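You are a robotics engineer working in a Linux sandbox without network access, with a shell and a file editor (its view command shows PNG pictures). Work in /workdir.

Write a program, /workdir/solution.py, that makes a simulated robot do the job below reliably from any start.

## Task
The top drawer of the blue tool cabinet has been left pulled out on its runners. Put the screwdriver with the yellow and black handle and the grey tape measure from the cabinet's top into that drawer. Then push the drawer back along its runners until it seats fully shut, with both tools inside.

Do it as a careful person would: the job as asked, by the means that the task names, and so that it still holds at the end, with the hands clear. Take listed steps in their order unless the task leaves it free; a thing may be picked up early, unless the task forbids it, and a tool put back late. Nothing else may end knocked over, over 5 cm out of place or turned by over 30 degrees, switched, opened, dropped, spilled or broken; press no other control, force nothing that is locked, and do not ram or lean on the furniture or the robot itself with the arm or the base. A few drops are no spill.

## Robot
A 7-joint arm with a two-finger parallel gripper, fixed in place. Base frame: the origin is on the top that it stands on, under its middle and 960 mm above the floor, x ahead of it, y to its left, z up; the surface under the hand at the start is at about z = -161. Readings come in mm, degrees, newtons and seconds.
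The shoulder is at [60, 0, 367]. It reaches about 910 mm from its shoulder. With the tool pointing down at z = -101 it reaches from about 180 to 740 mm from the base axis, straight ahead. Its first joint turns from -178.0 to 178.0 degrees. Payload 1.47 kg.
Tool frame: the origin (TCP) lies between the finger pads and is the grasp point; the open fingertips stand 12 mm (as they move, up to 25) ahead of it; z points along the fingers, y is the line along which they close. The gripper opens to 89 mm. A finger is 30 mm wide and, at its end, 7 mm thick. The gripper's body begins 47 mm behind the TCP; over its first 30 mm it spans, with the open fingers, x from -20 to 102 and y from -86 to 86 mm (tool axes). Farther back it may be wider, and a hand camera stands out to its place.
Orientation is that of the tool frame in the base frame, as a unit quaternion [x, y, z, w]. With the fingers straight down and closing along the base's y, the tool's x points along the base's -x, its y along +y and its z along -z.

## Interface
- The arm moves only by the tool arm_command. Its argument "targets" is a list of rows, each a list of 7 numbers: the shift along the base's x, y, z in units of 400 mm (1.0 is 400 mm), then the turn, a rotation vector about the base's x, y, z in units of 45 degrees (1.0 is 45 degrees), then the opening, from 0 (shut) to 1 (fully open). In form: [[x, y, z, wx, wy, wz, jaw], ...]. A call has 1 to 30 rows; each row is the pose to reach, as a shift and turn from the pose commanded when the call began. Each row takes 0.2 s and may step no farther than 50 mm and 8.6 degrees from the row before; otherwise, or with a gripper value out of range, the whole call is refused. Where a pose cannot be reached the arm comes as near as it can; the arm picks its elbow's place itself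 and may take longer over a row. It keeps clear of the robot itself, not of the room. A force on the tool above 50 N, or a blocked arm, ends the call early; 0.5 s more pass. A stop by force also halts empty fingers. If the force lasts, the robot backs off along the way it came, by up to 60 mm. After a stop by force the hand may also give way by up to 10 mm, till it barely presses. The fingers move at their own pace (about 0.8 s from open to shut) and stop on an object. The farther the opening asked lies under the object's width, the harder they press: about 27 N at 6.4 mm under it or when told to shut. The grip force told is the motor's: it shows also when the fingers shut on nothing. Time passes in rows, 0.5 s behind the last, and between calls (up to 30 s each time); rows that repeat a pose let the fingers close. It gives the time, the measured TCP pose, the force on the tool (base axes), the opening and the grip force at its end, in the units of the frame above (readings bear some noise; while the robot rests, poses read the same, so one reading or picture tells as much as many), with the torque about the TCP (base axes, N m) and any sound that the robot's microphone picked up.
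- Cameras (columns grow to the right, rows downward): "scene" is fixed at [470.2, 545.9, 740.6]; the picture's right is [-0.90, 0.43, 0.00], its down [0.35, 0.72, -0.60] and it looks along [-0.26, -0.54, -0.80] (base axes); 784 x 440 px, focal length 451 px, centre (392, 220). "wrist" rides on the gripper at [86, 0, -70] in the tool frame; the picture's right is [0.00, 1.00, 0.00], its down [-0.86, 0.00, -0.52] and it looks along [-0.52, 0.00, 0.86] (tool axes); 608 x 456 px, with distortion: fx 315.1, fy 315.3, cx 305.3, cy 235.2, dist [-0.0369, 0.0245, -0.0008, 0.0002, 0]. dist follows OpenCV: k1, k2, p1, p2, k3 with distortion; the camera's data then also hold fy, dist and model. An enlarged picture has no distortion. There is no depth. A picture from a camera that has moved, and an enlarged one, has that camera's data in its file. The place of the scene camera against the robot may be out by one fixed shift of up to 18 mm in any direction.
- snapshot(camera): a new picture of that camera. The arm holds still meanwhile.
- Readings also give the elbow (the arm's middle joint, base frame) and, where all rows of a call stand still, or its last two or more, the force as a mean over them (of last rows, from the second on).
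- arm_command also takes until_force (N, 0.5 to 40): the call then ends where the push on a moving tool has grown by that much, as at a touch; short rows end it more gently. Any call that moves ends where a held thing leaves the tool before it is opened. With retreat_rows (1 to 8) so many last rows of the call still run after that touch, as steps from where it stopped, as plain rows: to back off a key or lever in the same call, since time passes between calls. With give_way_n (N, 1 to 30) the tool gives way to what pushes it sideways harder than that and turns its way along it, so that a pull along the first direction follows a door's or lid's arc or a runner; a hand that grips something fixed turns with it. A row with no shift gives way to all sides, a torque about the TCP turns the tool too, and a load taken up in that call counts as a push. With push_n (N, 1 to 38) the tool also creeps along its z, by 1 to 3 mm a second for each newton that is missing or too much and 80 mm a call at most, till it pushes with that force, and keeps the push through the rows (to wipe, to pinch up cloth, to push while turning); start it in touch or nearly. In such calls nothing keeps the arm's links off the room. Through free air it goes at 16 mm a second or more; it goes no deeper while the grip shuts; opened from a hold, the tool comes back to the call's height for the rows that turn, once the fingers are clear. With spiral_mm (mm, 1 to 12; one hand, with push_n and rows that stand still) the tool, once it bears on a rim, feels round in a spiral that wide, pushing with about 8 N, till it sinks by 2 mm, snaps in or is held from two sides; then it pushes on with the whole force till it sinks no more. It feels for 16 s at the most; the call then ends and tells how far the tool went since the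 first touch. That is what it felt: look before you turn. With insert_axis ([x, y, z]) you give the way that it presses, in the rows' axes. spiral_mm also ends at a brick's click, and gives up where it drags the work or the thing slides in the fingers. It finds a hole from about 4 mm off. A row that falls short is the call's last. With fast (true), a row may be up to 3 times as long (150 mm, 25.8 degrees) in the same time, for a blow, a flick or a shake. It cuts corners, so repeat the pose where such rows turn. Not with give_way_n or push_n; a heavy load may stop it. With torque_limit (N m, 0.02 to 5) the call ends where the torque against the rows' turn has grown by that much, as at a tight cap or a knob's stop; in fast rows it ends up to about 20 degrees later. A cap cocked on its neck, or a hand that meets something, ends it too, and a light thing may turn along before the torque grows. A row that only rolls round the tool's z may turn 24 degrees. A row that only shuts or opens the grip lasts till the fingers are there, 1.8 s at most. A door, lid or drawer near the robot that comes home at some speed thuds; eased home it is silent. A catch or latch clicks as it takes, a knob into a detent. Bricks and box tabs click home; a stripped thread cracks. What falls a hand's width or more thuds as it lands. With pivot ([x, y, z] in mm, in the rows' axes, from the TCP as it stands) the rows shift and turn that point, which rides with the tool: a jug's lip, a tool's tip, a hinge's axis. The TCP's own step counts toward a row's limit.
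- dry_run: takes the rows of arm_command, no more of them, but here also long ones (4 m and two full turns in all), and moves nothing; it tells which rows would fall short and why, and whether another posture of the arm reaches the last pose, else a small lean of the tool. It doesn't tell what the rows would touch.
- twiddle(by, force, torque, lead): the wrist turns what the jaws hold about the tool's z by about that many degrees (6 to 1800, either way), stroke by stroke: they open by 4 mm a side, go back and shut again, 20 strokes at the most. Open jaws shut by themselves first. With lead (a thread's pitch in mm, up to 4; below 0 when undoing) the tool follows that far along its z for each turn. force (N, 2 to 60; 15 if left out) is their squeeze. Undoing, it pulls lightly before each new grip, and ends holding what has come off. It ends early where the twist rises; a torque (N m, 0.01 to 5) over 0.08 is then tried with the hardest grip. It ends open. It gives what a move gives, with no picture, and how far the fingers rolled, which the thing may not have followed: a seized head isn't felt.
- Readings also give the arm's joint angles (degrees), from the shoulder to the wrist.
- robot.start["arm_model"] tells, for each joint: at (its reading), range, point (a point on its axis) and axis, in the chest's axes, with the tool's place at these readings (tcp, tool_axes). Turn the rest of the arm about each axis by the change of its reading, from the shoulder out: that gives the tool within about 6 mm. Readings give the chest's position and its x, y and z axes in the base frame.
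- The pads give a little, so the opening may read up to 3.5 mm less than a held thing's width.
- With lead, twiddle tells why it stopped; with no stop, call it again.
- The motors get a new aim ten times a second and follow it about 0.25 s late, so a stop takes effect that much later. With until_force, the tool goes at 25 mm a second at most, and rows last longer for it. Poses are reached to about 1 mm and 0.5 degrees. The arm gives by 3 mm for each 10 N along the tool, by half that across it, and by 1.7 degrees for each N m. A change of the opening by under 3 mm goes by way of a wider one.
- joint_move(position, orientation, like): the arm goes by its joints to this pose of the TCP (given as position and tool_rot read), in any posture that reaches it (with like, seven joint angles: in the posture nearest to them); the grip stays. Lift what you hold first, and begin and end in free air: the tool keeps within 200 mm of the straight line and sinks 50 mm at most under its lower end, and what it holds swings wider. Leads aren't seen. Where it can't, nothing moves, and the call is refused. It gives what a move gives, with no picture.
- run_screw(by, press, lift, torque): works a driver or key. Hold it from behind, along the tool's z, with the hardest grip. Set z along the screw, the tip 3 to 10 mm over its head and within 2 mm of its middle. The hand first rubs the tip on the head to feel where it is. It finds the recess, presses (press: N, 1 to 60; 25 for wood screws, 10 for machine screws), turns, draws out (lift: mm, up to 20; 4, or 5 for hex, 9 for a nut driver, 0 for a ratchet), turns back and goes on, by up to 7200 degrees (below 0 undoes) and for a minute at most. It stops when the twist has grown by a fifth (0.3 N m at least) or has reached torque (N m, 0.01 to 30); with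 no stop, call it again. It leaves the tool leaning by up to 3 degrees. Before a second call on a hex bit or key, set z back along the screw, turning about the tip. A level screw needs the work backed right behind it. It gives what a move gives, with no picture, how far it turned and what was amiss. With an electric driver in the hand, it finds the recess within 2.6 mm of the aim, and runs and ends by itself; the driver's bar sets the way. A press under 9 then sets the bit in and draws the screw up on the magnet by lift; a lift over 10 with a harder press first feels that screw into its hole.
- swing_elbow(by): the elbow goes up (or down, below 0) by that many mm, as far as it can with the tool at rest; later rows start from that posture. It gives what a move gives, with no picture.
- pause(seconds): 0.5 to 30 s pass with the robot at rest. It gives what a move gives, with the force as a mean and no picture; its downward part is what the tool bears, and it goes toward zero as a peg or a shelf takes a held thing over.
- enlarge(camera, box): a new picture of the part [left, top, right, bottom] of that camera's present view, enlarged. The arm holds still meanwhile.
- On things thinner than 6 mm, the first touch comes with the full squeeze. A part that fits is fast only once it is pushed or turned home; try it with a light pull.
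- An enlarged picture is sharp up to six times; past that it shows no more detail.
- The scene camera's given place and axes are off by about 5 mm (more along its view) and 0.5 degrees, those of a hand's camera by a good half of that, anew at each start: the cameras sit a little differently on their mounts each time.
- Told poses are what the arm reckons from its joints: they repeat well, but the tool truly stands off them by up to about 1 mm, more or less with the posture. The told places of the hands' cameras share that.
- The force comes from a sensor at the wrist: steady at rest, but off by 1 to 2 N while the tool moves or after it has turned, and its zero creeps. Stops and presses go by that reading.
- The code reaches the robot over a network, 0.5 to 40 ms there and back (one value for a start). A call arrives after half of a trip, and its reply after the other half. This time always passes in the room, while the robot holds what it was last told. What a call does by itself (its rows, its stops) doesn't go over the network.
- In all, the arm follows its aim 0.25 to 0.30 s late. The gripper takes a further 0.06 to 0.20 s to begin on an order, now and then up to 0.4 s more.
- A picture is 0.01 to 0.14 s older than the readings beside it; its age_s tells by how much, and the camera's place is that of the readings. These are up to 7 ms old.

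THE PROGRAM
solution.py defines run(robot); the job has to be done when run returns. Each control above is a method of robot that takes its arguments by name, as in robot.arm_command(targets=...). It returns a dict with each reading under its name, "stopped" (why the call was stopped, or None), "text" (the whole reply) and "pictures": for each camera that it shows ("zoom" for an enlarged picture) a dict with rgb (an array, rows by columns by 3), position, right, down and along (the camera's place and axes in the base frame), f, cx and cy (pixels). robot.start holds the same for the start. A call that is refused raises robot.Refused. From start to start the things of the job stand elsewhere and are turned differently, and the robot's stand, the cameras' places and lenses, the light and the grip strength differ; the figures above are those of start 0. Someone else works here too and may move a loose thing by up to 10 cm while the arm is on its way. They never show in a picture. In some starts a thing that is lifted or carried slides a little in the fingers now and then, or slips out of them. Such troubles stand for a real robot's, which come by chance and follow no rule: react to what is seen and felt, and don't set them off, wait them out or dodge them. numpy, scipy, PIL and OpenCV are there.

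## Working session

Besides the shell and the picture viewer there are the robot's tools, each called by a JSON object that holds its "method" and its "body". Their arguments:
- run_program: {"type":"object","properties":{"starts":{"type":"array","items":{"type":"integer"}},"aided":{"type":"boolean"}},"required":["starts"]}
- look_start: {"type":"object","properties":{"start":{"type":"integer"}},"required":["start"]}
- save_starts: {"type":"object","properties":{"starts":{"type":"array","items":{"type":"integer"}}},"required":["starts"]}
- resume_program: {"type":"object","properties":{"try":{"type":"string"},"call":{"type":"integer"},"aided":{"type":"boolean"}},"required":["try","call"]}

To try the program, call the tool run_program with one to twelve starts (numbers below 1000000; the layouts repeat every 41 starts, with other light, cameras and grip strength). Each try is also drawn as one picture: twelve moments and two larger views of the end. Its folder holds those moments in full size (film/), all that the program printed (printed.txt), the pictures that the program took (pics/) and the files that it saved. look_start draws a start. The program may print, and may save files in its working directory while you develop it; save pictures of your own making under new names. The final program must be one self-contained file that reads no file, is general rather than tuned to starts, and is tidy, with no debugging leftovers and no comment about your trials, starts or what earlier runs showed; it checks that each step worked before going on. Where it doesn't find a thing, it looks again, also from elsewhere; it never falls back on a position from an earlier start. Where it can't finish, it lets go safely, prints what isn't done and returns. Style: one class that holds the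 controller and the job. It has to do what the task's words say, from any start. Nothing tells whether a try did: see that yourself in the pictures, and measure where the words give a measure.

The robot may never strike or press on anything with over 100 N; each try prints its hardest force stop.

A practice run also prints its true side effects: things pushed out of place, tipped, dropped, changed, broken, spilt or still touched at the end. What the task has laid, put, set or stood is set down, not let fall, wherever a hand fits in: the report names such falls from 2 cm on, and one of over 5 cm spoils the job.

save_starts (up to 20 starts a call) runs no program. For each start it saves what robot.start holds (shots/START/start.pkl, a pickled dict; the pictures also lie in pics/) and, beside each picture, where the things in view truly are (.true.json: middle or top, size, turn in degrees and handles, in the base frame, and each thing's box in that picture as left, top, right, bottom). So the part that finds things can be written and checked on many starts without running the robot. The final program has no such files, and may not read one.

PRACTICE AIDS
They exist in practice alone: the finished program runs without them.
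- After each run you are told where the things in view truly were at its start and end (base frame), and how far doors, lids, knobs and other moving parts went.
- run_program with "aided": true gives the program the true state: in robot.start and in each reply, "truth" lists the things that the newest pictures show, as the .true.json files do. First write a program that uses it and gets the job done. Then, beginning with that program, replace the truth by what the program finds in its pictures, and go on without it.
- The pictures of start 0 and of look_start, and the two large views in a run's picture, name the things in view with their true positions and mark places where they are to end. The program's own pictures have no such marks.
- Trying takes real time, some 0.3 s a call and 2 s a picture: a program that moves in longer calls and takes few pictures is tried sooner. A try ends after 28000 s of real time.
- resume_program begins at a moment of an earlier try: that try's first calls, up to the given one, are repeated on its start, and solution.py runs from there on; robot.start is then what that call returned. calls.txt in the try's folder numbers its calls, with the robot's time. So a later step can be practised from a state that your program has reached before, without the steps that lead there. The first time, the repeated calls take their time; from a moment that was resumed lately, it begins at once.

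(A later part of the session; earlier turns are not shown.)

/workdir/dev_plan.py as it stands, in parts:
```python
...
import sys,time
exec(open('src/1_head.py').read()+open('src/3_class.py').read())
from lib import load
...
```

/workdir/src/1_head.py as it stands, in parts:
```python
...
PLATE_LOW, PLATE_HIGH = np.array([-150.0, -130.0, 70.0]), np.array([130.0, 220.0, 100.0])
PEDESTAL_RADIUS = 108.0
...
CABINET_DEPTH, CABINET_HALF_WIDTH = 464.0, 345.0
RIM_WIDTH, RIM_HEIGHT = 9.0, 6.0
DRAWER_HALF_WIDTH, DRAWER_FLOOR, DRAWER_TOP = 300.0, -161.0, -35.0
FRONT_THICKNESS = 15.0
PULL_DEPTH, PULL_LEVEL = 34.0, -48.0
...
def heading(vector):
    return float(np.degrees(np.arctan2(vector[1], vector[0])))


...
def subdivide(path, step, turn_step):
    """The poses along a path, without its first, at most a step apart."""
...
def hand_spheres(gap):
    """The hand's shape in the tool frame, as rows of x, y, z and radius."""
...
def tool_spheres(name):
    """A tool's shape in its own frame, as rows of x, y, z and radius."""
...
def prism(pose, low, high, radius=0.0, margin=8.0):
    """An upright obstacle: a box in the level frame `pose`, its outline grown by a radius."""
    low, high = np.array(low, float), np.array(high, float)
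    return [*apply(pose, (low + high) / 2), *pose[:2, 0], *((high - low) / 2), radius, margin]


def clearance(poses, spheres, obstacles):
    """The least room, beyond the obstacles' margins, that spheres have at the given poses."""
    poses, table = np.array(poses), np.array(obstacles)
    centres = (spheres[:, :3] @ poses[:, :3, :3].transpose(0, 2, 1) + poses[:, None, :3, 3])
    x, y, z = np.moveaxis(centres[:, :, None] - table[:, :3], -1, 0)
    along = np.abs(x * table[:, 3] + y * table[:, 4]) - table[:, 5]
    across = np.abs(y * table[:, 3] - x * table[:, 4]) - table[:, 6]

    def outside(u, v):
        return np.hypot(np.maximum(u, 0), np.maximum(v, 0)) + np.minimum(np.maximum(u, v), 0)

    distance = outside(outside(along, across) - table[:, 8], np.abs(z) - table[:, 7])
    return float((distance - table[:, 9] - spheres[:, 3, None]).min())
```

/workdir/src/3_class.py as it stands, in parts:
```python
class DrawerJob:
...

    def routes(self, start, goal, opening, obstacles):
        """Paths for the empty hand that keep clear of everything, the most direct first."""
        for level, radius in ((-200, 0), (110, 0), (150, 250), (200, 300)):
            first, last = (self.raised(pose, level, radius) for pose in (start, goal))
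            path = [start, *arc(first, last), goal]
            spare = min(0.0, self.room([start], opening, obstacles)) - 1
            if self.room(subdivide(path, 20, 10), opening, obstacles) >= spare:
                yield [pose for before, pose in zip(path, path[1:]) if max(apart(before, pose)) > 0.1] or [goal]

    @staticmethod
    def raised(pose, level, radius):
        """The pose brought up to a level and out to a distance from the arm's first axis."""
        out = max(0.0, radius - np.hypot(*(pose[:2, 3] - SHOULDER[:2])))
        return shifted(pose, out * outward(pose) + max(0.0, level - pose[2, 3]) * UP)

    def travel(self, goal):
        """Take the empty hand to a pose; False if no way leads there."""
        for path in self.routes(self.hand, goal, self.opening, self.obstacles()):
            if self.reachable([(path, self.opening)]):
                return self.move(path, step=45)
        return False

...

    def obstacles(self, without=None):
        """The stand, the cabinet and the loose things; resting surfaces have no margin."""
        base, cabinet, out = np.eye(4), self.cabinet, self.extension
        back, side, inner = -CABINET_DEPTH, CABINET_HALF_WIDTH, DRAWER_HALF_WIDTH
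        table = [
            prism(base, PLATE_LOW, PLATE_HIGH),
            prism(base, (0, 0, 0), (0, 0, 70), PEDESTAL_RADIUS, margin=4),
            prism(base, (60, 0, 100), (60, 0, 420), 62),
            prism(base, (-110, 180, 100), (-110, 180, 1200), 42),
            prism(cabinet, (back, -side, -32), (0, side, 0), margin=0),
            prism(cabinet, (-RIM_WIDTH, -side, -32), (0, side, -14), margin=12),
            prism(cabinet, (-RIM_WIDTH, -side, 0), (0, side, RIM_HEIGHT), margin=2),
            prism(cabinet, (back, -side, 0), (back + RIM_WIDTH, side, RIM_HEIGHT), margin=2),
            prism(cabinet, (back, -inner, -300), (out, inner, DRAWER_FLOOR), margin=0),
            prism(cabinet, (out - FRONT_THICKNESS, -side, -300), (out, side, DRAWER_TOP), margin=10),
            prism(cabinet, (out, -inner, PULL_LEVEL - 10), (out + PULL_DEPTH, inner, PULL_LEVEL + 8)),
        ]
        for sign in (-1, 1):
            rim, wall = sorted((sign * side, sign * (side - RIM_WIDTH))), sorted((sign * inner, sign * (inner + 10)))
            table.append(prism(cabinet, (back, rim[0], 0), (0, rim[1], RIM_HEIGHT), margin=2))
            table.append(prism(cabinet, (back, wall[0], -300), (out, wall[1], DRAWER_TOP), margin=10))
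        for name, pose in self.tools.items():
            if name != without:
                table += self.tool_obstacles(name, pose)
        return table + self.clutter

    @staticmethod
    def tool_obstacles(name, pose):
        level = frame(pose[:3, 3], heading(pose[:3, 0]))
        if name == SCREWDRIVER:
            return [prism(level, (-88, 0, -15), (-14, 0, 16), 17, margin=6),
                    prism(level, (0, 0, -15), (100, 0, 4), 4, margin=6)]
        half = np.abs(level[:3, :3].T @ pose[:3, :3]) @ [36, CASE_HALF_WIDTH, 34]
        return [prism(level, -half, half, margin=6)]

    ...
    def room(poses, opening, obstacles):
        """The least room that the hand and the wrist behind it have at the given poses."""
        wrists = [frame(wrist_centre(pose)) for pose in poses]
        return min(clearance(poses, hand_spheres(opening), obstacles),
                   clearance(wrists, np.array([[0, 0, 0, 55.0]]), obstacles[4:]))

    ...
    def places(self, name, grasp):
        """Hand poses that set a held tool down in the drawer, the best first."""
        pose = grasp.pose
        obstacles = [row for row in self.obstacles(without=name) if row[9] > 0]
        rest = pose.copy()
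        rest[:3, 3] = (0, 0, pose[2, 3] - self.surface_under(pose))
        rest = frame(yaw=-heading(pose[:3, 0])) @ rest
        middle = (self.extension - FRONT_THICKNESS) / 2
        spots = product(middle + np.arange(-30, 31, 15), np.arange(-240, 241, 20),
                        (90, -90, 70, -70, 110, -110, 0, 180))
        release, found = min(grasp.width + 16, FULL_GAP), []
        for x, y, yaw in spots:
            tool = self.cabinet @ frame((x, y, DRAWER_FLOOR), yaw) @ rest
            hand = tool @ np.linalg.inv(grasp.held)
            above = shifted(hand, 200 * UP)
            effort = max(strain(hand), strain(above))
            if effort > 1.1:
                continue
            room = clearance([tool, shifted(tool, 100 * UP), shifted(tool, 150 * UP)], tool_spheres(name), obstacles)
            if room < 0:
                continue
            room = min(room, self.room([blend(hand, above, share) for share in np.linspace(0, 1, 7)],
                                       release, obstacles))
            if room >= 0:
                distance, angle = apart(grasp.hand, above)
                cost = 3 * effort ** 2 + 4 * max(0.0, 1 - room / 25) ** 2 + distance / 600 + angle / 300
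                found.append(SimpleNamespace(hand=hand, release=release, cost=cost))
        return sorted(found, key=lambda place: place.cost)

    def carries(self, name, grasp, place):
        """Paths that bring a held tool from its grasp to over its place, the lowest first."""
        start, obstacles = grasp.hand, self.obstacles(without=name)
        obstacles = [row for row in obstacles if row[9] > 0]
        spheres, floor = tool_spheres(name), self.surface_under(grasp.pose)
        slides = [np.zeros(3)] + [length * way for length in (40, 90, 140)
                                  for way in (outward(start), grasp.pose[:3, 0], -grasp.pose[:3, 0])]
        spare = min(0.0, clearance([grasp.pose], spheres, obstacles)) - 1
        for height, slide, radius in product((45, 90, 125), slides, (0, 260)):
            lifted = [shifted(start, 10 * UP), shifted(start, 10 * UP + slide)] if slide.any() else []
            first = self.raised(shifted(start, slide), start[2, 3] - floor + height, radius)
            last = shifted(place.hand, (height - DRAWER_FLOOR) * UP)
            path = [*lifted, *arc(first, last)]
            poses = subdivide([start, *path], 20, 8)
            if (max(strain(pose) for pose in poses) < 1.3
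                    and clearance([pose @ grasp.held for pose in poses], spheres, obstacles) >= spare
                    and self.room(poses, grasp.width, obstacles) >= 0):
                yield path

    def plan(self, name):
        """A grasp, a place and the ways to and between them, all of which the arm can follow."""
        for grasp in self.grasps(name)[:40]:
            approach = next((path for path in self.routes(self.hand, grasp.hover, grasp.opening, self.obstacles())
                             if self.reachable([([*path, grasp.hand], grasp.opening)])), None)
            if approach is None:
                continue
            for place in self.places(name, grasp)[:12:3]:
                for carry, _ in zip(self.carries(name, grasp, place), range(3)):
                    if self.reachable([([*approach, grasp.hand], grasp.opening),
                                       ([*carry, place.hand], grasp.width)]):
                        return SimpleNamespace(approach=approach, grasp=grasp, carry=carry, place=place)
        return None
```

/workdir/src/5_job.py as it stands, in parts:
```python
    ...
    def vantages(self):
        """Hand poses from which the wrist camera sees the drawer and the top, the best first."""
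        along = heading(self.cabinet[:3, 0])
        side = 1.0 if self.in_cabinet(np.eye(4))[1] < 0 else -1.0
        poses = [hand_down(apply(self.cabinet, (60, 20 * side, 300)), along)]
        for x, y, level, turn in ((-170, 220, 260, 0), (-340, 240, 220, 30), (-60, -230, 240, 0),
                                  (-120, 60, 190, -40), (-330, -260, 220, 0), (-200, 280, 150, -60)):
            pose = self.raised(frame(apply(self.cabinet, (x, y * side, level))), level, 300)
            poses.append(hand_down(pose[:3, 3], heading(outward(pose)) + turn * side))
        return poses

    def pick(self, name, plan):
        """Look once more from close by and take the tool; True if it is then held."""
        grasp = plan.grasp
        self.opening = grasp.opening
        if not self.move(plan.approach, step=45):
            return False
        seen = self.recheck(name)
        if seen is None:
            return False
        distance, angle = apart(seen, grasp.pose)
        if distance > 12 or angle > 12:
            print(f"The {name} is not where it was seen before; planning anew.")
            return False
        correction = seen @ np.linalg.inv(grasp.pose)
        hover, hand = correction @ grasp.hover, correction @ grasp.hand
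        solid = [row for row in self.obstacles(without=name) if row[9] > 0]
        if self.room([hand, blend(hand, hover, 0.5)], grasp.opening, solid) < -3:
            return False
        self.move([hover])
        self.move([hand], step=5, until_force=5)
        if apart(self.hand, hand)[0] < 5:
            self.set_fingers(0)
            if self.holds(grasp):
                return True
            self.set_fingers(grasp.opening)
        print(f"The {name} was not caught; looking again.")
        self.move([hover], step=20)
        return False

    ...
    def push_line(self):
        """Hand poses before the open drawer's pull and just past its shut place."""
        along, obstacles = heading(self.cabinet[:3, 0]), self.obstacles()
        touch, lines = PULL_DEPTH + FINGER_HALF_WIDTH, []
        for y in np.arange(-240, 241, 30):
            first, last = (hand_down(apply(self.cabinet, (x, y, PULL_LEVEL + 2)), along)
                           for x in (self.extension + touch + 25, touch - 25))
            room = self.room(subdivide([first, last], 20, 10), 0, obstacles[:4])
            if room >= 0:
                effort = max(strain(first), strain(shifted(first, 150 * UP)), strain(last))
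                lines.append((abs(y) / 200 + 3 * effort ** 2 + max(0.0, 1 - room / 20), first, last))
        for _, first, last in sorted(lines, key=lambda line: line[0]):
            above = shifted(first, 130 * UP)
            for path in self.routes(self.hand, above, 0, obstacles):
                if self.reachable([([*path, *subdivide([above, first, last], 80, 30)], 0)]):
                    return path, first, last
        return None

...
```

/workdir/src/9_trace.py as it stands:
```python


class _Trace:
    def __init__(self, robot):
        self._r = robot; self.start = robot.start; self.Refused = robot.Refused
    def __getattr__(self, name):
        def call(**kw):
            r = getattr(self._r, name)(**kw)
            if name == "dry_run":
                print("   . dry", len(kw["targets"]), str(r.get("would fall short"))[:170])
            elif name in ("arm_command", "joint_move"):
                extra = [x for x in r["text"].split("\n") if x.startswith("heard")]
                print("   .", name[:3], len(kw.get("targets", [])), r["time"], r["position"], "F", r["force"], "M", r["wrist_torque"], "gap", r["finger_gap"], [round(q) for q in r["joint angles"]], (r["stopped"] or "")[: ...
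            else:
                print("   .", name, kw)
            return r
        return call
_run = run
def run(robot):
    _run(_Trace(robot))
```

```bash
cd /workdir/src; python3 - <<'E'
import re
s=open('3_class.py').read()
a=s.index('    def obstacles(self'); b=s.index('    @staticmethod\n    def tool_obstacles')
s=s[:a]+'''    def obstacles(self, without=None):
        """The cabinet's edges, the drawer's walls and the loose things."""
        cabinet, out = self.cabinet, self.extension
        back, side, inner = -CABINET_DEPTH, CABINET_HALF_WIDTH, DRAWER_HALF_WIDTH
        table = [
            prism(cabinet, (back, -side, -32), (0, side, -14), margin=12),
            prism(cabinet, (-RIM_WIDTH, -side, 0), (0, side, RIM_HEIGHT), margin=2),
            prism(cabinet, (back, -side, 0), (back + RIM_WIDTH, side, RIM_HEIGHT), margin=2),
            prism(cabinet, (out - FRONT_THICKNESS, -side, -300), (out, side, DRAWER_TOP), margin=10),
            prism(cabinet, (out, -inner, PULL_LEVEL - 10), (out + PULL_DEPTH, inner, PULL_LEVEL + 8)),
        ]
        for sign in (-1, 1):
            table.append(prism(cabinet, (back, sign * side, 0), (0, sign * (side - RIM_WIDTH), RIM_HEIGHT), margin=2))
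            table.append(prism(cabinet, (back, sign * inner, -300), (out, sign * (inner + 10), DRAWER_TOP), margin=10))
        for name, pose in self.tools.items():
            if name != without:
                table += self.tool_obstacles(name, pose)
        return table + self.clutter

    def floors(self):
        """The cabinet's top and the drawer's floor as obstacles."""
        back, side, inner = -CABINET_DEPTH, CABINET_HALF_WIDTH, DRAWER_HALF_WIDTH
        return [prism(self.cabinet, (back, -side, -32), (0, side, 0), margin=10),
                prism(self.cabinet, (back, -inner, -300), (self.extension, inner, DRAWER_FLOOR), margin=10)]

'''+s[b:]
s=s.replace("clearance(poses, hand_spheres(opening), obstacles),","clearance(poses, hand_spheres(opening), STAND + obstacles),").replace("obstacles[4:]","obstacles")
s=s.replace('''opening,
                             [row for row in obstacles if row[9] > 0])''','opening, obstacles)')
s=s.replace("obstacles = [row for row in self.obstacles(without=name) if row[9] > 0]","obstacles = self.obstacles(without=name)")
s=s.replace("        obstacles = [row for row in obstacles if row[9] > 0]\n","")
s=s.replace("tool_spheres(name), obstacles)","tool_spheres(name), STAND + obstacles)").replace("spheres, obstacles)","spheres, STAND + obstacles)")
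s=s.replace('''    def routes(self, start, goal, opening, obstacles):
        """Paths for the empty hand that keep clear of everything, the most direct first."""
''','''    def routes(self, goal, opening):
        """Paths for the empty hand that keep clear of everything, the most direct first."""
        start, obstacles = self.hand, self.obstacles() + self.floors()
''')
s=s.replace("self.routes(self.hand, goal, self.opening, self.obstacles())","self.routes(goal, self.opening)").replace("self.routes(self.hand, grasp.hover, grasp.opening, self.obstacles())","self.routes(grasp.hover, grasp.opening)")
open('3_class.py','w').write(s)
s=open('1_head.py').read()
s=s.replace("*((high - low) / 2), radius","*np.abs(high - low) / 2, radius")
s=s.replace('''def clearance(''','''STAND = [
    prism(np.eye(4), PLATE_LOW, PLATE_HIGH),
    prism(np.eye(4), (0, 0, 0), (0, 0, 70), PEDESTAL_RADIUS, margin=4),
    prism(np.eye(4), (60, 0, 100), (60, 0, 420), 62),
    prism(np.eye(4), (-110, 180, 100), (-110, 180, 1200), 42),
]


def clearance(''')
open('1_head.py','w').write(s)
s=open('5_job.py').read()
s=s.replace("        solid = [row for row in self.obstacles(without=name) if row[9] > 0]\n","").replace("grasp.opening, solid)","grasp.opening, self.obstacles(without=name))")
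s=s.replace("along, obstacles = heading(self.cabinet[:3, 0]), self.obstacles()","along = heading(self.cabinet[:3, 0])").replace("room = self.room(subdivide([first, last], 20, 10), 0, obstacles[:4])","room = clearance(subdivide([first, last], 20, 10), hand_spheres(0), STAND)").replace("self.routes(self.hand, above, 0, obstacles)","self.routes(above, 0)")
open('5_job.py','w').write(s)
E
cat 1_head.py 3_class.py 4_truth.py 5_job.py 9_trace.py > ../solution.py; cd ..; python3 dev_plan.py 1 22 28 7
```

```text
1 scre cost 10.3 w6 held [-59.   0.  28.] lean 12 tw 16 | place [ 102. -160. -146.] 90 c 0.8 carry z 76 n7 0.7s
1 tape cost 0.2 w32 held [0. 0. 4.] lean 12 tw -0 | place [ 102.  120. -128.] 90 c 1.2 carry z 82 n5 0.7s
22 scre cost 0.8 w31 held [-50.  -0.  12.] lean 0 tw -8 | place [  88.  120. -146.] -110 c 0.7 carry z 72 n3 0.8s
22 tape cost 3.0 w69 held [ 0.  0. -1.] lean 12 tw -2 | place [ 102.  -80. -128.] -180 c 3.5 carry z 77 n6 0.7s
28 scre cost 10.7 w6 held [-78.   0.  32.] lean 12 tw -67 | place [  72.  -20. -145.] -70 c 0.8 carry z 76 n2 0.8s
28 tape cost 0.0 w32 held [ 0. -0.  4.] lean 0 tw 28 | place [ 102.  120. -128.] 110 c 1.1 carry z 82 n5 0.9s
7 scre cost 4.4 w31 held [-14.  -0.  12.] lean 24 tw -94 | place [ 102.  160. -146.] 70 c 1.0 carry z 77 n3 0.7s
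7 tape cost 0.0 w32 held [-0. -0.  4.] lean 0 tw -40 | place [ 102. -160. -128.] 70 c 1.0 carry z 82 n5 0.9s
```

{"method": "run_program", "body": {"starts": [1,7,22,28,37,25], "aided": true}}

```text
start 1: the program ran to its end; ended at 83 s after 54 calls; force stops 1, the hardest at 50 N; side effects: none; picture: runs/007_start1/film.png
truly, at the start (base frame, mm): cross screwdriver middle [105.0, 190.0, 15.0], turned 98.0 degrees; top tool cabinet drawer middle [388.0, 247.0, -119.0], slid to 220.0 (shut 0.0, open 375.0); tape measure middle [281.0, 0.0, 33.0], turned 180.0 degrees; hex key set middle [407.0, 285.0, -147.0], turned 144.0 degrees; hex key middle [217.0, 337.0, -159.0], turned 132.0 degrees; hex key middle [287.0, 186.0, -159.0], turned 168.0 degrees
truly, at the end (base frame, mm): cross screwdriver middle [368.0, 84.0, -76.0], turned 40.0 degrees; top tool cabinet drawer middle [248.0, 107.0, -119.0], slid to 22.1 (shut 0.0, open 375.0); tape measure middle [166.0, 194.0, -128.0], turned -65.0 degrees; hex key set middle [267.0, 145.0, -147.0], turned 144.0 degrees
truly, parts that move: top tool cabinet drawer slides from 0 (shut) to 375 (open) mm: 220 at the start, 22.1 to 220 on the way, 22.1 at the end
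he tool changed by as much as was asked; the commanded po
   . arm 1 51.3 [304.8, 334.6, -122.9] F [0.1, 0.1, 0.0] M [-0.02, 0.02, -0.01] gap 47.5 [51, 60, 2, 115, -50, 16, -14] 
   . arm 4 52.6 [304.6, 333.5, -63.0] F [-0.2, 0.2, 0.1] M [-0.02, -0.02, 0.0] gap 47.5 [48, 49, 5, 122, -48, 20, -17] 
   . arm 5 54.4 [305.2, 335.2, 82.6] F [0.0, 0.2, 0.1] M [-0.03, 0.01, -0.01] gap 47.5 [37, 24, 19, 132, -33, 35, -31] 
   . snapshot {'camera': 'wrist'}
tape measure True
   . dry 2 None
   . arm 12 57.4 [374.3, 205.4, 299.7] F [-0.1, 0.1, -0.2] M [-0.02, -0.02, -0.01] gap 47.5 [20, -17, 13, 139, 5, 58, -16] 
   . snapshot {'camera': 'wrist'}
   . dry 7 None
   . arm 8 59.7 [526.8, 385.4, 84.4] F [0.1, 0.2, 0.2] M [-0.02, -0.02, 0.0] gap 0.0 [30, 46, 12, 93, -13, 43, 2] 
   . arm 22 64.7 [525.6, 385.0, -22.4] F [0.0, 0.2, 0.1] M [-0.03, 0.01, 0.0] gap 0.0 [31, 60, 9, 88, -15, 34, 3] 
   . arm 5 66.2 [526.3, 385.6, -45.6] F [-0.2, 0.0, 0.0] M [0.0, -0.03, 0.01] gap 0.0 [32, 63, 9, 86, -15, 32, 4] 
   . arm 22 75.2 [379.8, 239.0, -44.2] F [3.0, 4.6, 0.9] M [-0.03, 0.08, 0.0] gap 0.0 [32, 44, 1, 135, -20, 1, 8] 
   . arm 1 76.2 [371.3, 230.4, -44.6] F [2.6, 5.0, 4.8] M [-0.12, 0.09, -0.03] gap 0.0 [33, 43, 0, 137, -21, 0, 8] 
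   . arm 21 78.2 [368.2, 227.1, -44.3] F [0.1, 0.5, -0.1] M [0.02, -0.03, -0.02] gap 0.0 [34, 43, -1, 138, -21, -2, 8] stopped in row 7: the force on the tool changed by as much as was asked; the commanded pos
stop at [ 7.11927961e+01 -7.07106781e-02 -4.43000000e+01] time: 78.2
position: [368.2, 227.1, -44.3]
tool_rot: [0.923, 0.385, 0.008, 0.0]
force: [0.1, 0.5, -0.1]
wrist_torque: [0.02, -0.03, -0.02]
finger_gap: 0.0
grip_force: 16.2
joint angles: [33.8, 43.0, -1.4, 138.4, -21.0, -2.3, 8.5]
elbow: [258.9, 130.9, 546.1]
joints allow a turn about the tool's z of: [240.0, -230.0]
chest position: [-0.0, -0.0, 367.0]
chest axes: [[1.0, 0.0, 0.0], [0.0, 1.0, 0.0], [0.0, 0.0, 1.0]]
stops so far: 1, the hardest at 50 N
stopped in row 7: the force on the tool changed by as much as was asked; the commanded pose now lies on the row's line, as far along as the tool got
   . arm 3 79.4 [392.7, 252.3, -44.8] F [-0.2, -0.2, 0.0] M [0.04, -0.05, -0.01] gap 0.0 [32, 45, 1, 132, -20, 3, 8] 
   . arm 7 81.4 [391.8, 251.6, 170.5] F [-0.2, -0.3, -0.4] M [0.03, -0.04, -0.01] gap 0.0 [18, 5, 19, 140, -3, 34, -6] 
   . arm 1 82.9 [392.1, 251.7, 170.4] F [-0.2, -0.2, -0.1] M [0.03, -0.04, 0.0] gap 88.9 [18, 6, 19, 140, -4, 34, -6] 
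   . snapshot {'camera': 'wrist'}

start 7: the program ran to its end; ended at 89 s after 55 calls; force stops 0; side effects: none; picture: runs/007_start7/film.png
truly, at the start (base frame, mm): cross screwdriver middle [213.0, -62.0, 15.0], turned 61.0 degrees; top tool cabinet drawer middle [399.0, -150.0, -119.0], slid to 220.0 (shut 0.0, open 375.0); tape measure middle [54.0, -317.0, 33.0], turned 49.0 degrees
truly, at the end (base frame, mm): top tool cabinet drawer middle [179.0, -150.0, -119.0], slid to -0.0 (shut 0.0, open 375.0)
truly, parts that move: top tool cabinet drawer slides from 0 (shut) to 375 (open) mm: 220 at the start, -0 to 220 on the way, -0 at the end
 the commanded po
   . arm 1 54.7 [402.3, -30.1, -124.3] F [-0.3, 0.2, -0.2] M [-0.02, -0.03, -0.01] gap 47.6 [118, -74, -142, 126, -111, 39, 175] 
   . arm 4 56.2 [402.5, -30.5, -64.0] F [-0.2, 0.0, -0.3] M [-0.01, -0.03, 0.0] gap 47.6 [110, -68, -134, 134, -104, 43, 171] 
   . arm 5 57.8 [402.4, -29.3, 82.4] F [-0.3, 0.2, 0.0] M [-0.01, -0.04, -0.01] gap 47.6 [92, -47, -108, 148, -76, 46, 157] 
   . snapshot {'camera': 'wrist'}
tape measure True
   . dry 5 None
   . arm 20 62.5 [360.1, -170.1, 300.2] F [-0.2, 0.1, -0.4] M [0.0, -0.02, -0.01] gap 47.6 [54, -70, -62, 139, -56, 91, 19] 
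   . snapshot {'camera': 'wrist'}
   . dry 7 None
   . arm 8 64.9 [594.7, -150.3, 83.8] F [-0.6, 0.0, -0.2] M [-0.01, -0.1, -0.01] gap 0.0 [108, -76, -106, 102, -79, 72, 26] 
   . arm 22 69.9 [593.9, -150.2, -26.3] F [0.2, 0.2, 0.1] M [-0.03, 0.02, -0.01] gap 0.0 [112, -85, -116, 96, -87, 64, 26] 
   . arm 4 71.2 [595.0, -149.5, -45.7] F [0.2, -0.2, 0.1] M [0.03, 0.05, 0.0] gap 0.0 [114, -87, -118, 94, -88, 62, 27] 
   . arm 22 80.2 [386.8, -149.5, -44.3] F [5.7, 0.8, 1.8] M [-0.02, 0.09, -0.03] gap 0.0 [83, -74, -125, 134, -104, 53, 37] 
   . arm 1 81.2 [375.4, -149.5, -44.5] F [5.7, 1.1, 3.8] M [-0.07, 0.12, 0.01] gap 0.0 [82, -73, -126, 136, -104, 53, 37] 
   . arm 21 84.4 [349.7, -151.0, -48.2] F [0.9, -0.4, -0.4] M [0.05, 0.0, 0.0] gap 0.0 [78, -72, -128, 139, -107, 52, 37] stopped in row 13: the force on the tool changed by as much as was asked; the commanded po heard: click
stop at [ 49.7  -1.  -48.2] time: 84.4
position: [349.7, -151.0, -48.2]
tool_rot: [1.0, -0.002, 0.001, 0.0]
force: [0.9, -0.4, -0.4]
wrist_torque: [0.05, 0.0, 0.0]
finger_gap: 0.0
grip_force: 22.9
joint angles: [78.1, -71.6, -127.9, 139.2, -107.4, 51.7, 37.2]
elbow: [41.0, -291.0, 429.0]
joints allow a turn about the tool's z of: [150.0, -220.0]
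chest position: [-0.0, -0.2, 367.1]
chest axes: [[1.0, 0.0, 0.0], [0.0, 1.0, 0.0], [0.0, 0.0, 1.0]]
heard: click
stopped in row 13: the force on the tool changed by as much as was asked; the commanded pose now lies on the row's line, as far along as the tool got
   . arm 3 85.5 [384.5, -151.2, -48.8] F [-0.2, -0.4, 0.0] M [0.05, -0.03, 0.0] gap 0.0 [83, -74, -126, 134, -103, 54, 36] 
   . arm 7 87.5 [384.1, -150.6, 169.6] F [-0.3, -0.5, -0.3] M [0.07, -0.03, 0.0] gap 0.0 [61, -58, -86, 145, -67, 67, 23] 
   . arm 1 89.1 [384.4, -151.3, 170.4] F [-0.1, 0.0, 0.1] M [0.0, -0.02, 0.0] gap 88.7 [61, -58, -86, 145, -67, 67, 23] 
   . snapshot {'camera': 'wrist'}

start 22: the program ran to its end; ended at 100 s after 67 calls; force stops 0; side effects: none; picture: runs/007_start22/film.png
truly, at the start (base frame, mm): cross screwdriver middle [144.0, 407.0, 15.0], turned -111.0 degrees; top tool cabinet drawer middle [349.0, 200.0, -119.0], slid to 220.0 (shut 0.0, open 375.0); tape measure middle [27.0, 262.0, 33.0], turned -175.0 degrees; hex key set middle [389.0, 214.0, -147.0], turned 99.0 degrees; hex key middle [235.0, 228.0, -159.0], turned 123.0 degrees; hex key middle [291.0, 385.0, -159.0], turned 87.0 degrees
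truly, at the end (base frame, mm): top tool cabinet drawer middle [129.0, 200.0, -119.0], slid to -0.0 (shut 0.0, open 375.0)
truly, parts that move: top tool cabinet drawer slides from 0 (shut) to 375 (open) mm: 220 at the start, -0 to 220 on the way, -0 at the end
opped in row 17: the force on the tool changed by as much as was asked; the commanded po
   . arm 1 64.6 [352.4, 300.5, -129.8] F [-0.2, 0.1, -0.7] M [-0.04, -0.03, 0.01] gap 85.6 [39, 62, 5, 112, -45, 20, -4] 
   . arm 4 65.9 [352.0, 300.1, -69.7] F [-0.5, 0.6, -0.9] M [-0.11, -0.09, 0.02] gap 85.6 [36, 51, 9, 119, -43, 24, -7] 
   . arm 5 67.6 [353.2, 299.0, 76.6] F [0.2, 0.3, -0.5] M [-0.06, 0.02, 0.0] gap 85.6 [26, 27, 22, 129, -30, 38, -18] 
   . snapshot {'camera': 'wrist'}
tape measure True
   . dry 3 None
   . arm 15 71.2 [309.3, 219.9, 299.5] F [-0.1, 0.1, -0.6] M [-0.02, -0.02, 0.01] gap 85.6 [19, -27, 20, 146, 11, 60, 32] 
   . snapshot {'camera': 'wrist'}
   . dry 8 None
   . arm 8 74.2 [545.1, 200.6, 85.4] F [-0.4, -0.3, -0.4] M [0.05, -0.06, 0.0] gap 0.0 [10, 34, 12, 115, -12, 32, 31] 
   . arm 22 80.0 [544.2, 200.3, -22.3] F [-0.2, 0.1, 0.1] M [-0.03, -0.02, 0.0] gap 0.0 [14, 50, 7, 110, -15, 21, 33] 
   . arm 5 81.5 [544.6, 199.8, -46.5] F [0.1, 0.0, 0.1] M [0.0, 0.01, 0.0] gap 0.0 [15, 54, 6, 108, -16, 19, 34] 
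   . arm 22 90.4 [337.8, 199.5, -44.7] F [4.7, -1.5, 1.1] M [0.03, 0.08, 0.04] gap 0.0 [36, 42, -3, 146, -14, -8, 48] 
   . arm 1 91.5 [324.6, 199.5, -45.2] F [4.7, -1.8, 3.7] M [0.0, 0.15, 0.03] gap 0.0 [37, 42, -3, 147, -13, -9, 48] 
   . arm 21 94.8 [300.0, 200.4, -47.3] F [0.6, 0.0, -0.1] M [-0.03, 0.01, 0.0] gap 0.0 [40, 42, -3, 150, -12, -12, 49] stopped in row 14: the force on the tool changed by as much as was asked; the commanded po heard: click
stop at [ 50.    0.4 -47.3] time: 94.8
position: [300.0, 200.4, -47.3]
tool_rot: [1.0, 0.0, -0.003, -0.002]
force: [0.6, 0.0, -0.1]
wrist_torque: [-0.03, 0.01, 0.0]
finger_gap: 0.0
grip_force: 22.0
joint angles: [40.1, 41.8, -3.0, 150.3, -11.5, -12.2, 49.2]
elbow: [240.9, 149.0, 551.0]
joints allow a turn about the tool's z of: [220.0, -330.0]
chest position: [0.1, 0.1, 367.1]
chest axes: [[1.0, 0.0, 0.0], [0.0, 1.0, 0.0], [0.0, 0.0, 1.0]]
heard: click
stopped in row 14: the force on the tool changed by as much as was asked; the commanded pose now lies on the row's line, as far along as the tool got
   . arm 3 96.0 [335.1, 200.6, -48.0] F [-0.4, 0.0, 0.3] M [-0.01, -0.07, 0.0] gap 0.0 [36, 42, -3, 145, -13, -8, 47] 
   . arm 7 98.1 [334.7, 200.7, 170.0] F [-0.2, 0.0, 0.3] M [-0.02, -0.04, 0.0] gap 0.0 [24, -7, 12, 155, 3, 33, 34] 
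   . arm 1 99.6 [334.9, 200.4, 170.4] F [-0.3, -0.2, -0.2] M [0.02, -0.04, 0.01] gap 88.7 [24, -7, 12, 155, 3, 33, 34] 
   . snapshot {'camera': 'wrist'}

start 28: the program ran to its end; ended at 77 s after 53 calls; force stops 1, the hardest at 50 N; side effects: none; picture: runs/007_start28/film.png
truly, at the start (base frame, mm): cross screwdriver middle [71.0, 281.0, 15.0], turned 5.0 degrees; top tool cabinet drawer middle [200.0, 449.0, -119.0], slid to 220.0 (shut 0.0, open 375.0); tape measure middle [286.0, 172.0, 33.0], turned -115.0 degrees; hex key middle [15.0, 392.0, -159.0], turned 177.0 degrees
truly, at the end (base frame, mm): top tool cabinet drawer middle [200.0, 229.0, -119.0], slid to -0.0 (shut 0.0, open 375.0)
truly, parts that move: top tool cabinet drawer slides from 0 (shut) to 375 (open) mm: 220 at the start, -0 to 220 on the way, -0 at the end
n row 17: the force on the tool changed by as much as was asked; the commanded po
   . arm 1 42.2 [360.5, 452.5, -123.4] F [0.0, 0.0, -0.1] M [0.0, 0.0, 0.0] gap 47.5 [60, 68, -3, 94, 10, 18, 29] 
   . arm 4 43.5 [359.6, 451.5, -64.1] F [0.1, -0.2, -0.2] M [0.0, 0.02, 0.0] gap 47.5 [61, 58, -4, 102, 10, 20, 30] 
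   . arm 5 45.4 [360.8, 453.2, 83.4] F [-0.3, 0.0, -0.4] M [0.01, -0.04, 0.0] gap 47.5 [63, 36, -7, 110, 7, 34, 32] 
   . snapshot {'camera': 'wrist'}
tape measure True
   . dry 2 None
   . arm 12 48.4 [220.0, 409.7, 299.9] F [-0.1, 0.5, -0.2] M [-0.06, 0.0, -0.01] gap 47.5 [63, -4, 6, 126, 0, 58, -22] 
   . snapshot {'camera': 'wrist'}
   . dry 7 None
   . arm 8 51.4 [139.8, 644.9, 84.1] F [-0.1, 0.0, -0.1] M [-0.01, 0.0, -0.01] gap 0.0 [78, 53, 6, 78, -7, 48, -3] 
   . arm 22 57.1 [140.2, 644.2, -22.7] F [-0.1, 0.0, 0.1] M [0.01, -0.01, 0.01] gap 0.0 [79, 67, 6, 72, -8, 41, -3] 
   . arm 5 58.7 [139.0, 644.9, -45.9] F [-0.2, -0.3, 0.2] M [0.03, -0.03, -0.01] gap 0.0 [79, 71, 6, 69, -8, 40, -3] 
   . arm 22 67.6 [139.0, 438.0, -44.1] F [-1.4, 5.0, 0.7] M [-0.07, 0.03, -0.02] gap 0.0 [76, 46, 2, 126, -11, 7, -2] 
   . arm 1 68.7 [139.9, 425.0, -44.7] F [-2.5, 4.9, 3.7] M [-0.11, -0.04, -0.04] gap 0.0 [76, 46, 2, 129, -11, 6, -2] 
   . arm 21 72.0 [141.9, 399.9, -48.0] F [0.1, 0.6, -0.4] M [0.01, 0.0, 0.0] gap 0.0 [76, 45, 0, 133, -12, 2, -2] stopped in row 14: the force on the tool changed by as much as was asked; the commanded po heard: click
stop at [ 49.9  58.1 -48. ] time: 72.0
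position: [141.9, 399.9, -48.0]
tool_rot: [0.706, 0.708, 0.0, 0.001]
force: [0.1, 0.6, -0.4]
wrist_torque: [0.01, 0.0, 0.0]
finger_gap: 0.0
grip_force: 22.5
joint angles: [76.0, 44.7, 0.4, 133.1, -11.6, 2.3, -2.3]
elbow: [119.0, 235.9, 538.0]
joints allow a turn about the tool's z of: [240.0, -220.0]
chest position: [-0.2, -0.0, 367.1]
chest axes: [[1.0, 0.0, 0.0], [0.0, 1.0, 0.0], [0.0, 0.0, 1.0]]
heard: click
stops so far: 1, the hardest at 50 N
stopped in row 14: the force on the tool changed by as much as was asked; the commanded pose now lies on the row's line, as far along as the tool got
   . arm 3 73.1 [141.5, 435.2, -48.0] F [0.0, 0.1, 0.1] M [-0.01, 0.0, 0.0] gap 0.0 [76, 47, 2, 126, -11, 8, -2] 
   . arm 7 75.2 [142.3, 434.9, 170.5] F [-0.3, 0.2, 0.0] M [-0.02, -0.06, 0.0] gap 0.0 [68, 10, 12, 134, -4, 37, -8] 
   . arm 1 76.8 [141.8, 435.0, 170.1] F [0.0, 0.0, 0.0] M [0.01, 0.0, -0.01] gap 88.9 [68, 10, 12, 134, -4, 37, -8] 
   . snapshot {'camera': 'wrist'}

start 37: the program ran to its end; ended at 84 s after 55 calls; force stops 0; side effects: none; picture: runs/007_start37/film.png
truly, at the start (base frame, mm): cross screwdriver middle [275.0, -378.0, 15.0], turned -82.0 degrees; top tool cabinet drawer middle [449.0, -200.0, -119.0], slid to 220.0 (shut 0.0, open 375.0); tape measure middle [184.0, -93.0, 33.0], turned -6.0 degrees
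truly, at the end (base frame, mm): top tool cabinet drawer middle [229.0, -200.0, -119.0], slid to -0.0 (shut 0.0, open 375.0)
truly, parts that move: top tool cabinet drawer slides from 0 (shut) to 375 (open) mm: 220 at the start, -0 to 220 on the way, -0 at the end
opped in row 15: the force on the tool changed by as much as was asked; the commanded po
   . arm 1 48.7 [452.7, -78.3, -120.4] F [0.0, 0.0, 0.2] M [0.01, -0.01, 0.0] gap 47.5 [1, 60, -8, 117, -82, 18, -11] 
   . arm 4 50.0 [451.9, -78.4, -60.3] F [0.0, -0.1, -0.1] M [0.02, 0.01, -0.01] gap 47.5 [-1, 48, -6, 125, -77, 20, -19] 
   . arm 5 51.7 [452.7, -77.5, 81.7] F [0.0, 0.0, -0.2] M [0.0, 0.01, 0.0] gap 47.5 [-7, 20, 2, 140, -56, 30, -44] 
   . snapshot {'camera': 'wrist'}
tape measure True
   . dry 3 None
   . arm 15 55.3 [410.2, -220.5, 300.8] F [0.3, 0.0, -0.3] M [0.01, 0.05, 0.0] gap 47.5 [-25, -9, -7, 131, -1, 58, -31] 
   . snapshot {'camera': 'wrist'}
   . dry 7 None
   . arm 8 58.3 [645.1, -199.6, 83.5] F [0.3, -0.2, 0.2] M [0.02, 0.05, 0.0] gap 0.0 [-17, 47, -2, 90, 1, 43, -20] 
   . arm 22 63.3 [644.2, -200.6, -24.6] F [0.0, 0.1, -0.1] M [-0.02, 0.0, 0.0] gap 0.0 [-18, 62, -1, 83, 2, 35, -20] 
   . arm 4 64.8 [644.5, -200.2, -46.6] F [0.0, 0.1, 0.1] M [-0.01, 0.01, 0.0] gap 0.0 [-18, 65, -1, 82, 2, 33, -20] 
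   . arm 22 73.7 [436.9, -199.4, -44.5] F [4.6, 0.1, -0.2] M [-0.01, 0.1, 0.0] gap 0.0 [-27, 45, 0, 130, 0, 4, -28] 
   . arm 1 74.8 [426.7, -199.1, -44.8] F [5.6, 1.7, 3.1] M [-0.01, 0.11, -0.02] gap 0.0 [-29, 44, 0, 132, 0, 3, -29] 
   . arm 21 78.1 [399.8, -200.5, -48.8] F [0.5, 0.4, -0.4] M [-0.03, -0.04, -0.01] gap 0.0 [-31, 44, 0, 136, -1, 0, -30] stopped in row 14: the force on the tool changed by as much as was asked; the commanded po heard: click
stop at [ 49.8  -0.5 -48.8] time: 78.1
position: [399.8, -200.5, -48.8]
tool_rot: [1.0, 0.002, -0.003, -0.002]
force: [0.5, 0.4, -0.4]
wrist_torque: [-0.03, -0.04, -0.01]
finger_gap: 0.0
grip_force: 20.6
joint angles: [-30.7, 44.1, 0.0, 135.8, -0.8, 0.5, -30.1]
elbow: [268.1, -123.0, 541.1]
joints allow a turn about the tool's z of: [260.0, -200.0]
chest position: [0.1, -0.0, 367.1]
chest axes: [[1.0, 0.0, 0.0], [0.0, 1.0, 0.0], [0.0, 0.0, 1.0]]
heard: click
stopped in row 14: the force on the tool changed by as much as was asked; the commanded pose now lies on the row's line, as far along as the tool got
   . arm 3 80.0 [435.0, -201.0, -48.7] F [-0.1, 0.3, 0.1] M [-0.05, -0.04, 0.0] gap 0.0 [-28, 46, 0, 130, 0, 5, -28] 
   . arm 7 82.1 [434.0, -199.9, 170.2] F [-0.2, 0.1, -0.3] M [-0.01, -0.03, 0.0] gap 0.0 [-28, 7, 0, 138, 0, 36, -28] 
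   . arm 1 83.9 [434.8, -200.4, 169.9] F [-0.2, -0.1, -0.1] M [0.02, -0.03, 0.0] gap 88.8 [-28, 7, 0, 137, 0, 36, -28] 
   . snapshot {'camera': 'wrist'}

start 25: the program ran to its end; ended at 88 s after 56 calls; force stops 0; side effects: none; picture: runs/007_start25/film.png
truly, at the start (base frame, mm): cross screwdriver middle [381.0, 55.0, 15.0], turned 153.0 degrees; top tool cabinet drawer middle [200.0, 249.0, -119.0], slid to 220.0 (shut 0.0, open 375.0); tape measure middle [126.0, -196.0, 33.0], turned -148.0 degrees; hex key set middle [186.0, 289.0, -147.0], turned -171.0 degrees
truly, at the end (base frame, mm): top tool cabinet drawer middle [200.0, 29.0, -119.0], slid to -0.0 (shut 0.0, open 375.0)
truly, parts that move: top tool cabinet drawer slides from 0 (shut) to 375 (open) mm: 220 at the start, -0 to 220 on the way, -0 at the end
pped in row 17: the force on the tool changed by as much as was asked; the commanded po
   . arm 1 52.6 [320.4, 282.5, -129.7] F [0.0, -0.1, -0.3] M [0.03, 0.0, -0.01] gap 85.5 [20, 67, 27, 125, 49, -17, 52] 
   . arm 4 54.0 [320.2, 282.4, -69.7] F [-0.3, -0.2, -0.1] M [0.04, -0.04, -0.01] gap 85.5 [22, 53, 26, 133, 54, -11, 54] 
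   . arm 5 55.7 [319.5, 282.3, 76.6] F [-0.2, -0.5, -0.3] M [0.09, -0.02, -0.02] gap 85.5 [45, 17, 3, 147, 44, 14, 75] 
   . snapshot {'camera': 'wrist'}
tape measure True
   . dry 6 None
   . arm 22 60.7 [228.9, 217.1, 281.3] F [0.2, 0.0, -0.2] M [0.01, 0.04, 0.0] gap 85.5 [58, -38, -6, 158, -3, 60, -22] 
   . arm 2 61.7 [219.2, 210.4, 300.0] F [0.0, -0.1, -0.3] M [0.03, 0.02, -0.01] gap 85.5 [61, -42, -7, 157, -5, 65, -32] 
   . snapshot {'camera': 'wrist'}
   . dry 8 None
   . arm 8 63.9 [230.0, 444.4, 83.8] F [-0.5, -0.4, -0.1] M [0.08, -0.06, 0.0] gap 0.0 [71, 27, -2, 127, 2, 27, -22] 
   . arm 22 68.8 [230.1, 444.5, -25.7] F [0.2, 0.1, 0.0] M [-0.01, 0.04, 0.0] gap 0.0 [70, 45, -1, 122, 2, 13, -22] 
   . arm 4 70.2 [230.2, 444.2, -46.2] F [-0.2, 0.3, 0.1] M [-0.04, -0.03, 0.0] gap 0.0 [70, 49, 0, 120, 2, 11, -22] 
   . arm 22 79.6 [229.5, 227.6, -45.2] F [-2.0, 5.3, 1.3] M [-0.12, -0.05, -0.04] gap 0.0 [54, 42, -2, 155, -6, -17, -32] 
   . arm 22 83.2 [230.4, 199.2, -45.8] F [0.2, 0.3, 0.0] M [0.0, 0.02, 0.0] gap 0.0 [52, 42, -4, 158, -7, -21, -34] stopped in row 16: the force on the tool changed by as much as was asked; the commanded po heard: click
stop at [ 49.2 -30.4 -45.8] time: 83.2
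position: [230.4, 199.2, -45.8]
tool_rot: [0.708, 0.706, -0.001, 0.001]
force: [0.2, 0.3, 0.0]
wrist_torque: [0.0, 0.02, 0.0]
finger_gap: 0.0
grip_force: 15.7
joint angles: [52.3, 42.3, -4.0, 158.5, -7.4, -20.8, -33.7]
elbow: [207.0, 184.1, 548.1]
joints allow a turn about the tool's z of: [320.0, -240.0]
chest position: [0.1, -0.1, 367.0]
chest axes: [[1.0, 0.0, 0.0], [0.0, 1.0, 0.0], [0.0, 0.0, 1.0]]
heard: click
stopped in row 16: the force on the tool changed by as much as was asked; the commanded pose now lies on the row's line, as far along as the tool got
   . arm 3 84.5 [230.1, 234.6, -45.5] F [0.3, 0.0, 0.1] M [0.0, 0.03, 0.0] gap 0.0 [55, 42, -2, 154, -5, -16, -31] 
   . arm 7 86.5 [229.6, 234.4, 169.5] F [0.2, 0.1, 0.0] M [-0.01, 0.02, 0.0] gap 0.0 [48, -18, 7, 165, 4, 33, -38] 
   . arm 1 88.1 [229.8, 234.5, 169.5] F [0.0, -0.1, -0.2] M [0.01, 0.0, -0.01] gap 88.7 [48, -17, 7, 165, 4, 33, -39] 
   . snapshot {'camera': 'wrist'}
```

```bash
cd /workdir/runs; for s in 1 28; do grep -n "" 007_start$s/printed.txt | cut -c1-200 | sed -n 8,30p; echo; done; grep -v "snapshot" 007_start22/printed.txt | cut -c1-200 | sed -n 5,42p; grep "dry" 007_start7/printed.txt | cut -c1-200
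```

```text
8:   . dry 8 None
9:   . dry 16 None
10:   . arm 21 11.9 [94.2, 266.7, 99.6] F [-0.3, 0.1, 0.0] M [-0.02, -0.06, 0.0] gap 33.8 [58, 2, 26, 160, -9, 30, -7] 
11:   . snapshot {'camera': 'wrist'}
12:   . arm 1 12.7 [94.2, 266.9, 98.5] F [-0.3, 0.1, -0.1] M [-0.02, -0.06, 0.0] gap 33.8 [58, 3, 26, 160, -9, 30, -7] 
13:   . arm 14 16.1 [96.1, 252.9, 30.7] F [0.0, 0.1, 0.1] M [-0.01, 0.01, 0.0] gap 33.8 [66, 20, 11, 158, -31, 16, 10] 
14:   . arm 1 17.3 [96.3, 253.0, 30.7] F [0.5, -0.1, 0.0] M [0.0, -0.01, 0.04] gap 6.1 [65, 20, 12, 158, -30, 16, 9] 
15:   . snapshot {'camera': 'wrist'}
16:   . arm 1 18.1 [96.4, 253.2, 40.8] F [0.3, -0.1, -0.6] M [0.02, 0.05, -0.02] gap 6.1 [64, 17, 14, 159, -28, 18, 7] 
17:   . snapshot {'camera': 'wrist'}
18:   . arm 22 23.1 [442.6, 201.7, 75.9] F [0.1, -0.2, -0.8] M [0.02, 0.0, 0.0] gap 6.1 [23, 23, 6, 136, -37, 22, -70] 
19:   . arm 1 23.9 [457.8, 181.9, 75.3] F [-0.2, 0.1, -0.9] M [-0.01, -0.02, 0.01] gap 6.1 [21, 24, 4, 136, -39, 21, -74] 
20:   . snapshot {'camera': 'wrist'}
21:   . arm 7 25.3 [463.7, 182.2, 20.1] F [-0.1, -0.1, -0.8] M [0.02, -0.02, 0.01] gap 6.1 [25, 34, -1, 131, -46, 15, -67] stopped in row 5: the force on the tool passed its limit at 50 N (the reading
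22:LOST time: 25.3
23:position: [463.7, 182.2, 20.1]
24:tool_rot: [0.382, 0.918, -0.04, 0.096]
25:force: [-0.1, -0.1, -0.8]
26:wrist_torque: [0.02, -0.02, 0.01]
27:finger_gap: 6.1
28:grip_force: 20.5
29:joint angles: [24.8, 34.3, -1.2, 131.0, -45.6, 14.7, -66.7]
30:elbow: [250.2, 85.9, 580.2]

8:   . dry 4 None
9:   . dry 7 None
10:   . arm 9 9.5 [169.7, 289.2, 99.6] F [0.2, 0.7, -0.5] M [-0.08, 0.02, 0.02] gap 33.8 [64, 6, 2, 156, 23, 26, 39] 
11:   . snapshot {'camera': 'wrist'}
12:   . arm 1 10.3 [168.2, 289.9, 98.6] F [0.0, 0.7, -0.5] M [-0.09, -0.03, 0.02] gap 33.8 [64, 6, 2, 156, 23, 26, 40] 
13:   . arm 14 13.7 [154.8, 288.3, 31.1] F [0.2, 0.0, 0.1] M [0.0, 0.03, 0.0] gap 33.8 [61, 22, 10, 153, 35, 13, 30] 
14:   . arm 1 14.8 [154.8, 288.3, 31.0] F [-0.1, -0.1, -0.2] M [0.03, 0.01, -0.02] gap 6.1 [61, 22, 10, 153, 35, 13, 30] 
15:   . snapshot {'camera': 'wrist'}
16:   . arm 3 16.0 [154.0, 288.0, 75.9] F [0.0, -0.1, -0.5] M [0.0, 0.04, 0.0] gap 6.1 [64, 10, 6, 156, 28, 21, 38] 
17:   . snapshot {'camera': 'wrist'}
18:   . arm 8 18.1 [297.5, 451.0, 74.7] F [0.0, -0.2, -1.1] M [0.02, 0.05, -0.02] gap 6.1 [60, 37, 0, 109, 11, 44, 31] 
19:   . snapshot {'camera': 'wrist'}
20:   . arm 7 19.4 [300.5, 456.9, 39.0] F [-0.1, -0.4, 0.4] M [-0.08, 0.03, -0.02] gap 5.7 [60, 42, 0, 107, 12, 40, 31] stopped in row 4: the force on the tool passed its limit at 50 N (the readings a
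21:LOST time: 19.4
22:position: [300.5, 456.9, 39.0]
23:tool_rot: [0.981, 0.17, -0.098, 0.013]
24:force: [-0.1, -0.4, 0.4]
25:wrist_torque: [-0.08, 0.03, -0.02]
26:finger_gap: 5.7
27:grip_force: 26.4
28:joint angles: [59.5, 42.3, 0.5, 107.0, 11.5, 39.6, 30.7]
29:elbow: [178.9, 203.0, 547.9]
30:joints allow a turn about the tool's z of: [170.0, -250.0]

travel True
   . dry 2 None
   . dry 9 None
   . arm 5 10.7 [162.5, 454.1, 96.5] F [-0.5, -0.7, -0.4] M [0.11, -0.07, 0.0] gap 58.9 [66, 24, 11, 129, -9, 27, 15] 
   . arm 1 11.5 [161.8, 453.5, 98.4] F [-0.2, -0.6, 0.4] M [0.1, -0.03, -0.01] gap 58.9 [66, 24, 11, 130, -9, 27, 15] 
   . arm 15 15.0 [161.7, 453.8, 27.0] F [-0.3, -0.3, -0.1] M [0.04, -0.05, 0.0] gap 58.9 [70, 36, 6, 127, -13, 19, 18] 
   . arm 1 16.4 [161.4, 453.6, 26.9] F [-0.3, -0.3, -0.2] M [0.04, 0.0, -0.02] gap 33.2 [70, 36, 6, 127, -13, 19, 18] 
   . arm 4 17.7 [162.3, 453.5, 72.6] F [-0.2, -0.1, -1.0] M [0.05, -0.05, -0.01] gap 33.2 [67, 28, 9, 129, -11, 24, 17] 
   . arm 17 21.7 [351.8, 90.5, 72.6] F [-0.3, 0.5, -0.9] M [-0.04, -0.04, 0.0] gap 33.2 [4, 10, 11, 161, -11, 9, -65] 
   . arm 7 23.7 [353.5, 89.6, -98.8] F [-0.2, -0.3, -0.7] M [0.08, -0.04, 0.01] gap 33.2 [20, 54, -6, 144, -17, -19, -58] 
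   . arm 19 27.6 [353.2, 90.4, -134.8] F [-0.1, 0.0, -0.8] M [0.05, -0.01, 0.0] gap 33.2 [22, 62, -7, 139, -16, -21, -57] stopped in row 17: the force on the tool changed by as much as was asked; the 
   . arm 1 28.6 [352.1, 89.9, -135.0] F [-0.1, -0.1, -0.1] M [0.01, -0.01, 0.0] gap 47.1 [22, 62, -7, 139, -16, -22, -57] 
   . arm 4 29.9 [352.5, 89.9, -74.9] F [-0.2, 0.0, 0.0] M [0.0, -0.01, 0.0] gap 47.1 [21, 49, -7, 148, -17, -17, -57] 
   . arm 5 31.5 [352.1, 90.5, 72.8] F [-0.2, 0.1, -0.4] M [-0.01, -0.03, 0.0] gap 47.1 [2, 10, 12, 161, -15, 9, -62] 
screwdriver True
   . dry 7 None
   . dry 13 None
   . arm 12 35.1 [25.7, 275.9, 99.8] F [0.2, 0.1, 0.1] M [-0.01, 0.03, -0.01] gap 88.3 [50, 5, 45, 158, -7, 31, 8] 
   . arm 1 35.9 [26.1, 276.1, 99.6] F [-0.2, -0.3, -0.3] M [0.04, -0.02, 0.01] gap 88.3 [50, 5, 46, 158, -7, 31, 6] 
   . arm 14 39.2 [27.5, 261.5, 32.3] F [0.4, 0.1, 0.4] M [0.0, 0.06, -0.01] gap 88.3 [62, 22, 25, 156, -35, 19, 27] 
   . arm 1 40.9 [27.6, 261.5, 32.4] F [0.3, 0.0, 0.3] M [0.02, 0.02, 0.01] gap 71.9 [63, 22, 25, 156, -35, 19, 27] 
   . arm 3 42.6 [26.7, 262.7, 77.7] F [-1.1, 0.7, 2.9] M [0.07, -0.02, -0.01] gap 55.2 [51, 10, 41, 159, -16, 26, 14] 
LOST time: 42.6
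position: [26.7, 262.7, 77.7]
tool_rot: [0.672, 0.733, -0.071, 0.078]
force: [-1.1, 0.7, 2.9]
wrist_torque: [0.07, -0.02, -0.01]
finger_gap: 55.2
grip_force: 27.9
joint angles: [51.3, 10.2, 41.4, 159.3, -16.4, 26.1, 13.5]
elbow: [89.0, 92.0, 649.0]
joints allow a turn about the tool's z of: [170.0, -220.0]
chest position: [0.1, 0.1, 367.1]
chest axes: [[1.0, 0.0, 0.0], [0.0, 1.0, 0.0], [0.0, 0.0, 1.0]]
   . arm 1 44.1 [26.8, 261.8, 76.5] F [0.3, 0.3, 0.1] M [-0.05, 0.04, -0.02] gap 59.5 [52, 10, 41, 160, -17, 26, 14] 
   . arm 2 45.0 [25.8, 262.2, 120.5] F [0.1, 0.4, 0.1] M [-0.06, 0.01, -0.01] gap 59.5 [49, -5, 50, 160, 8, 35, -4] 
   . dry 2 None
   . dry 8 None
   . dry 4 None
   . dry 6 None
   . dry 10 None
   . dry 5 None
   . dry 13 None
   . dry 5 None
   . dry 7 None
```

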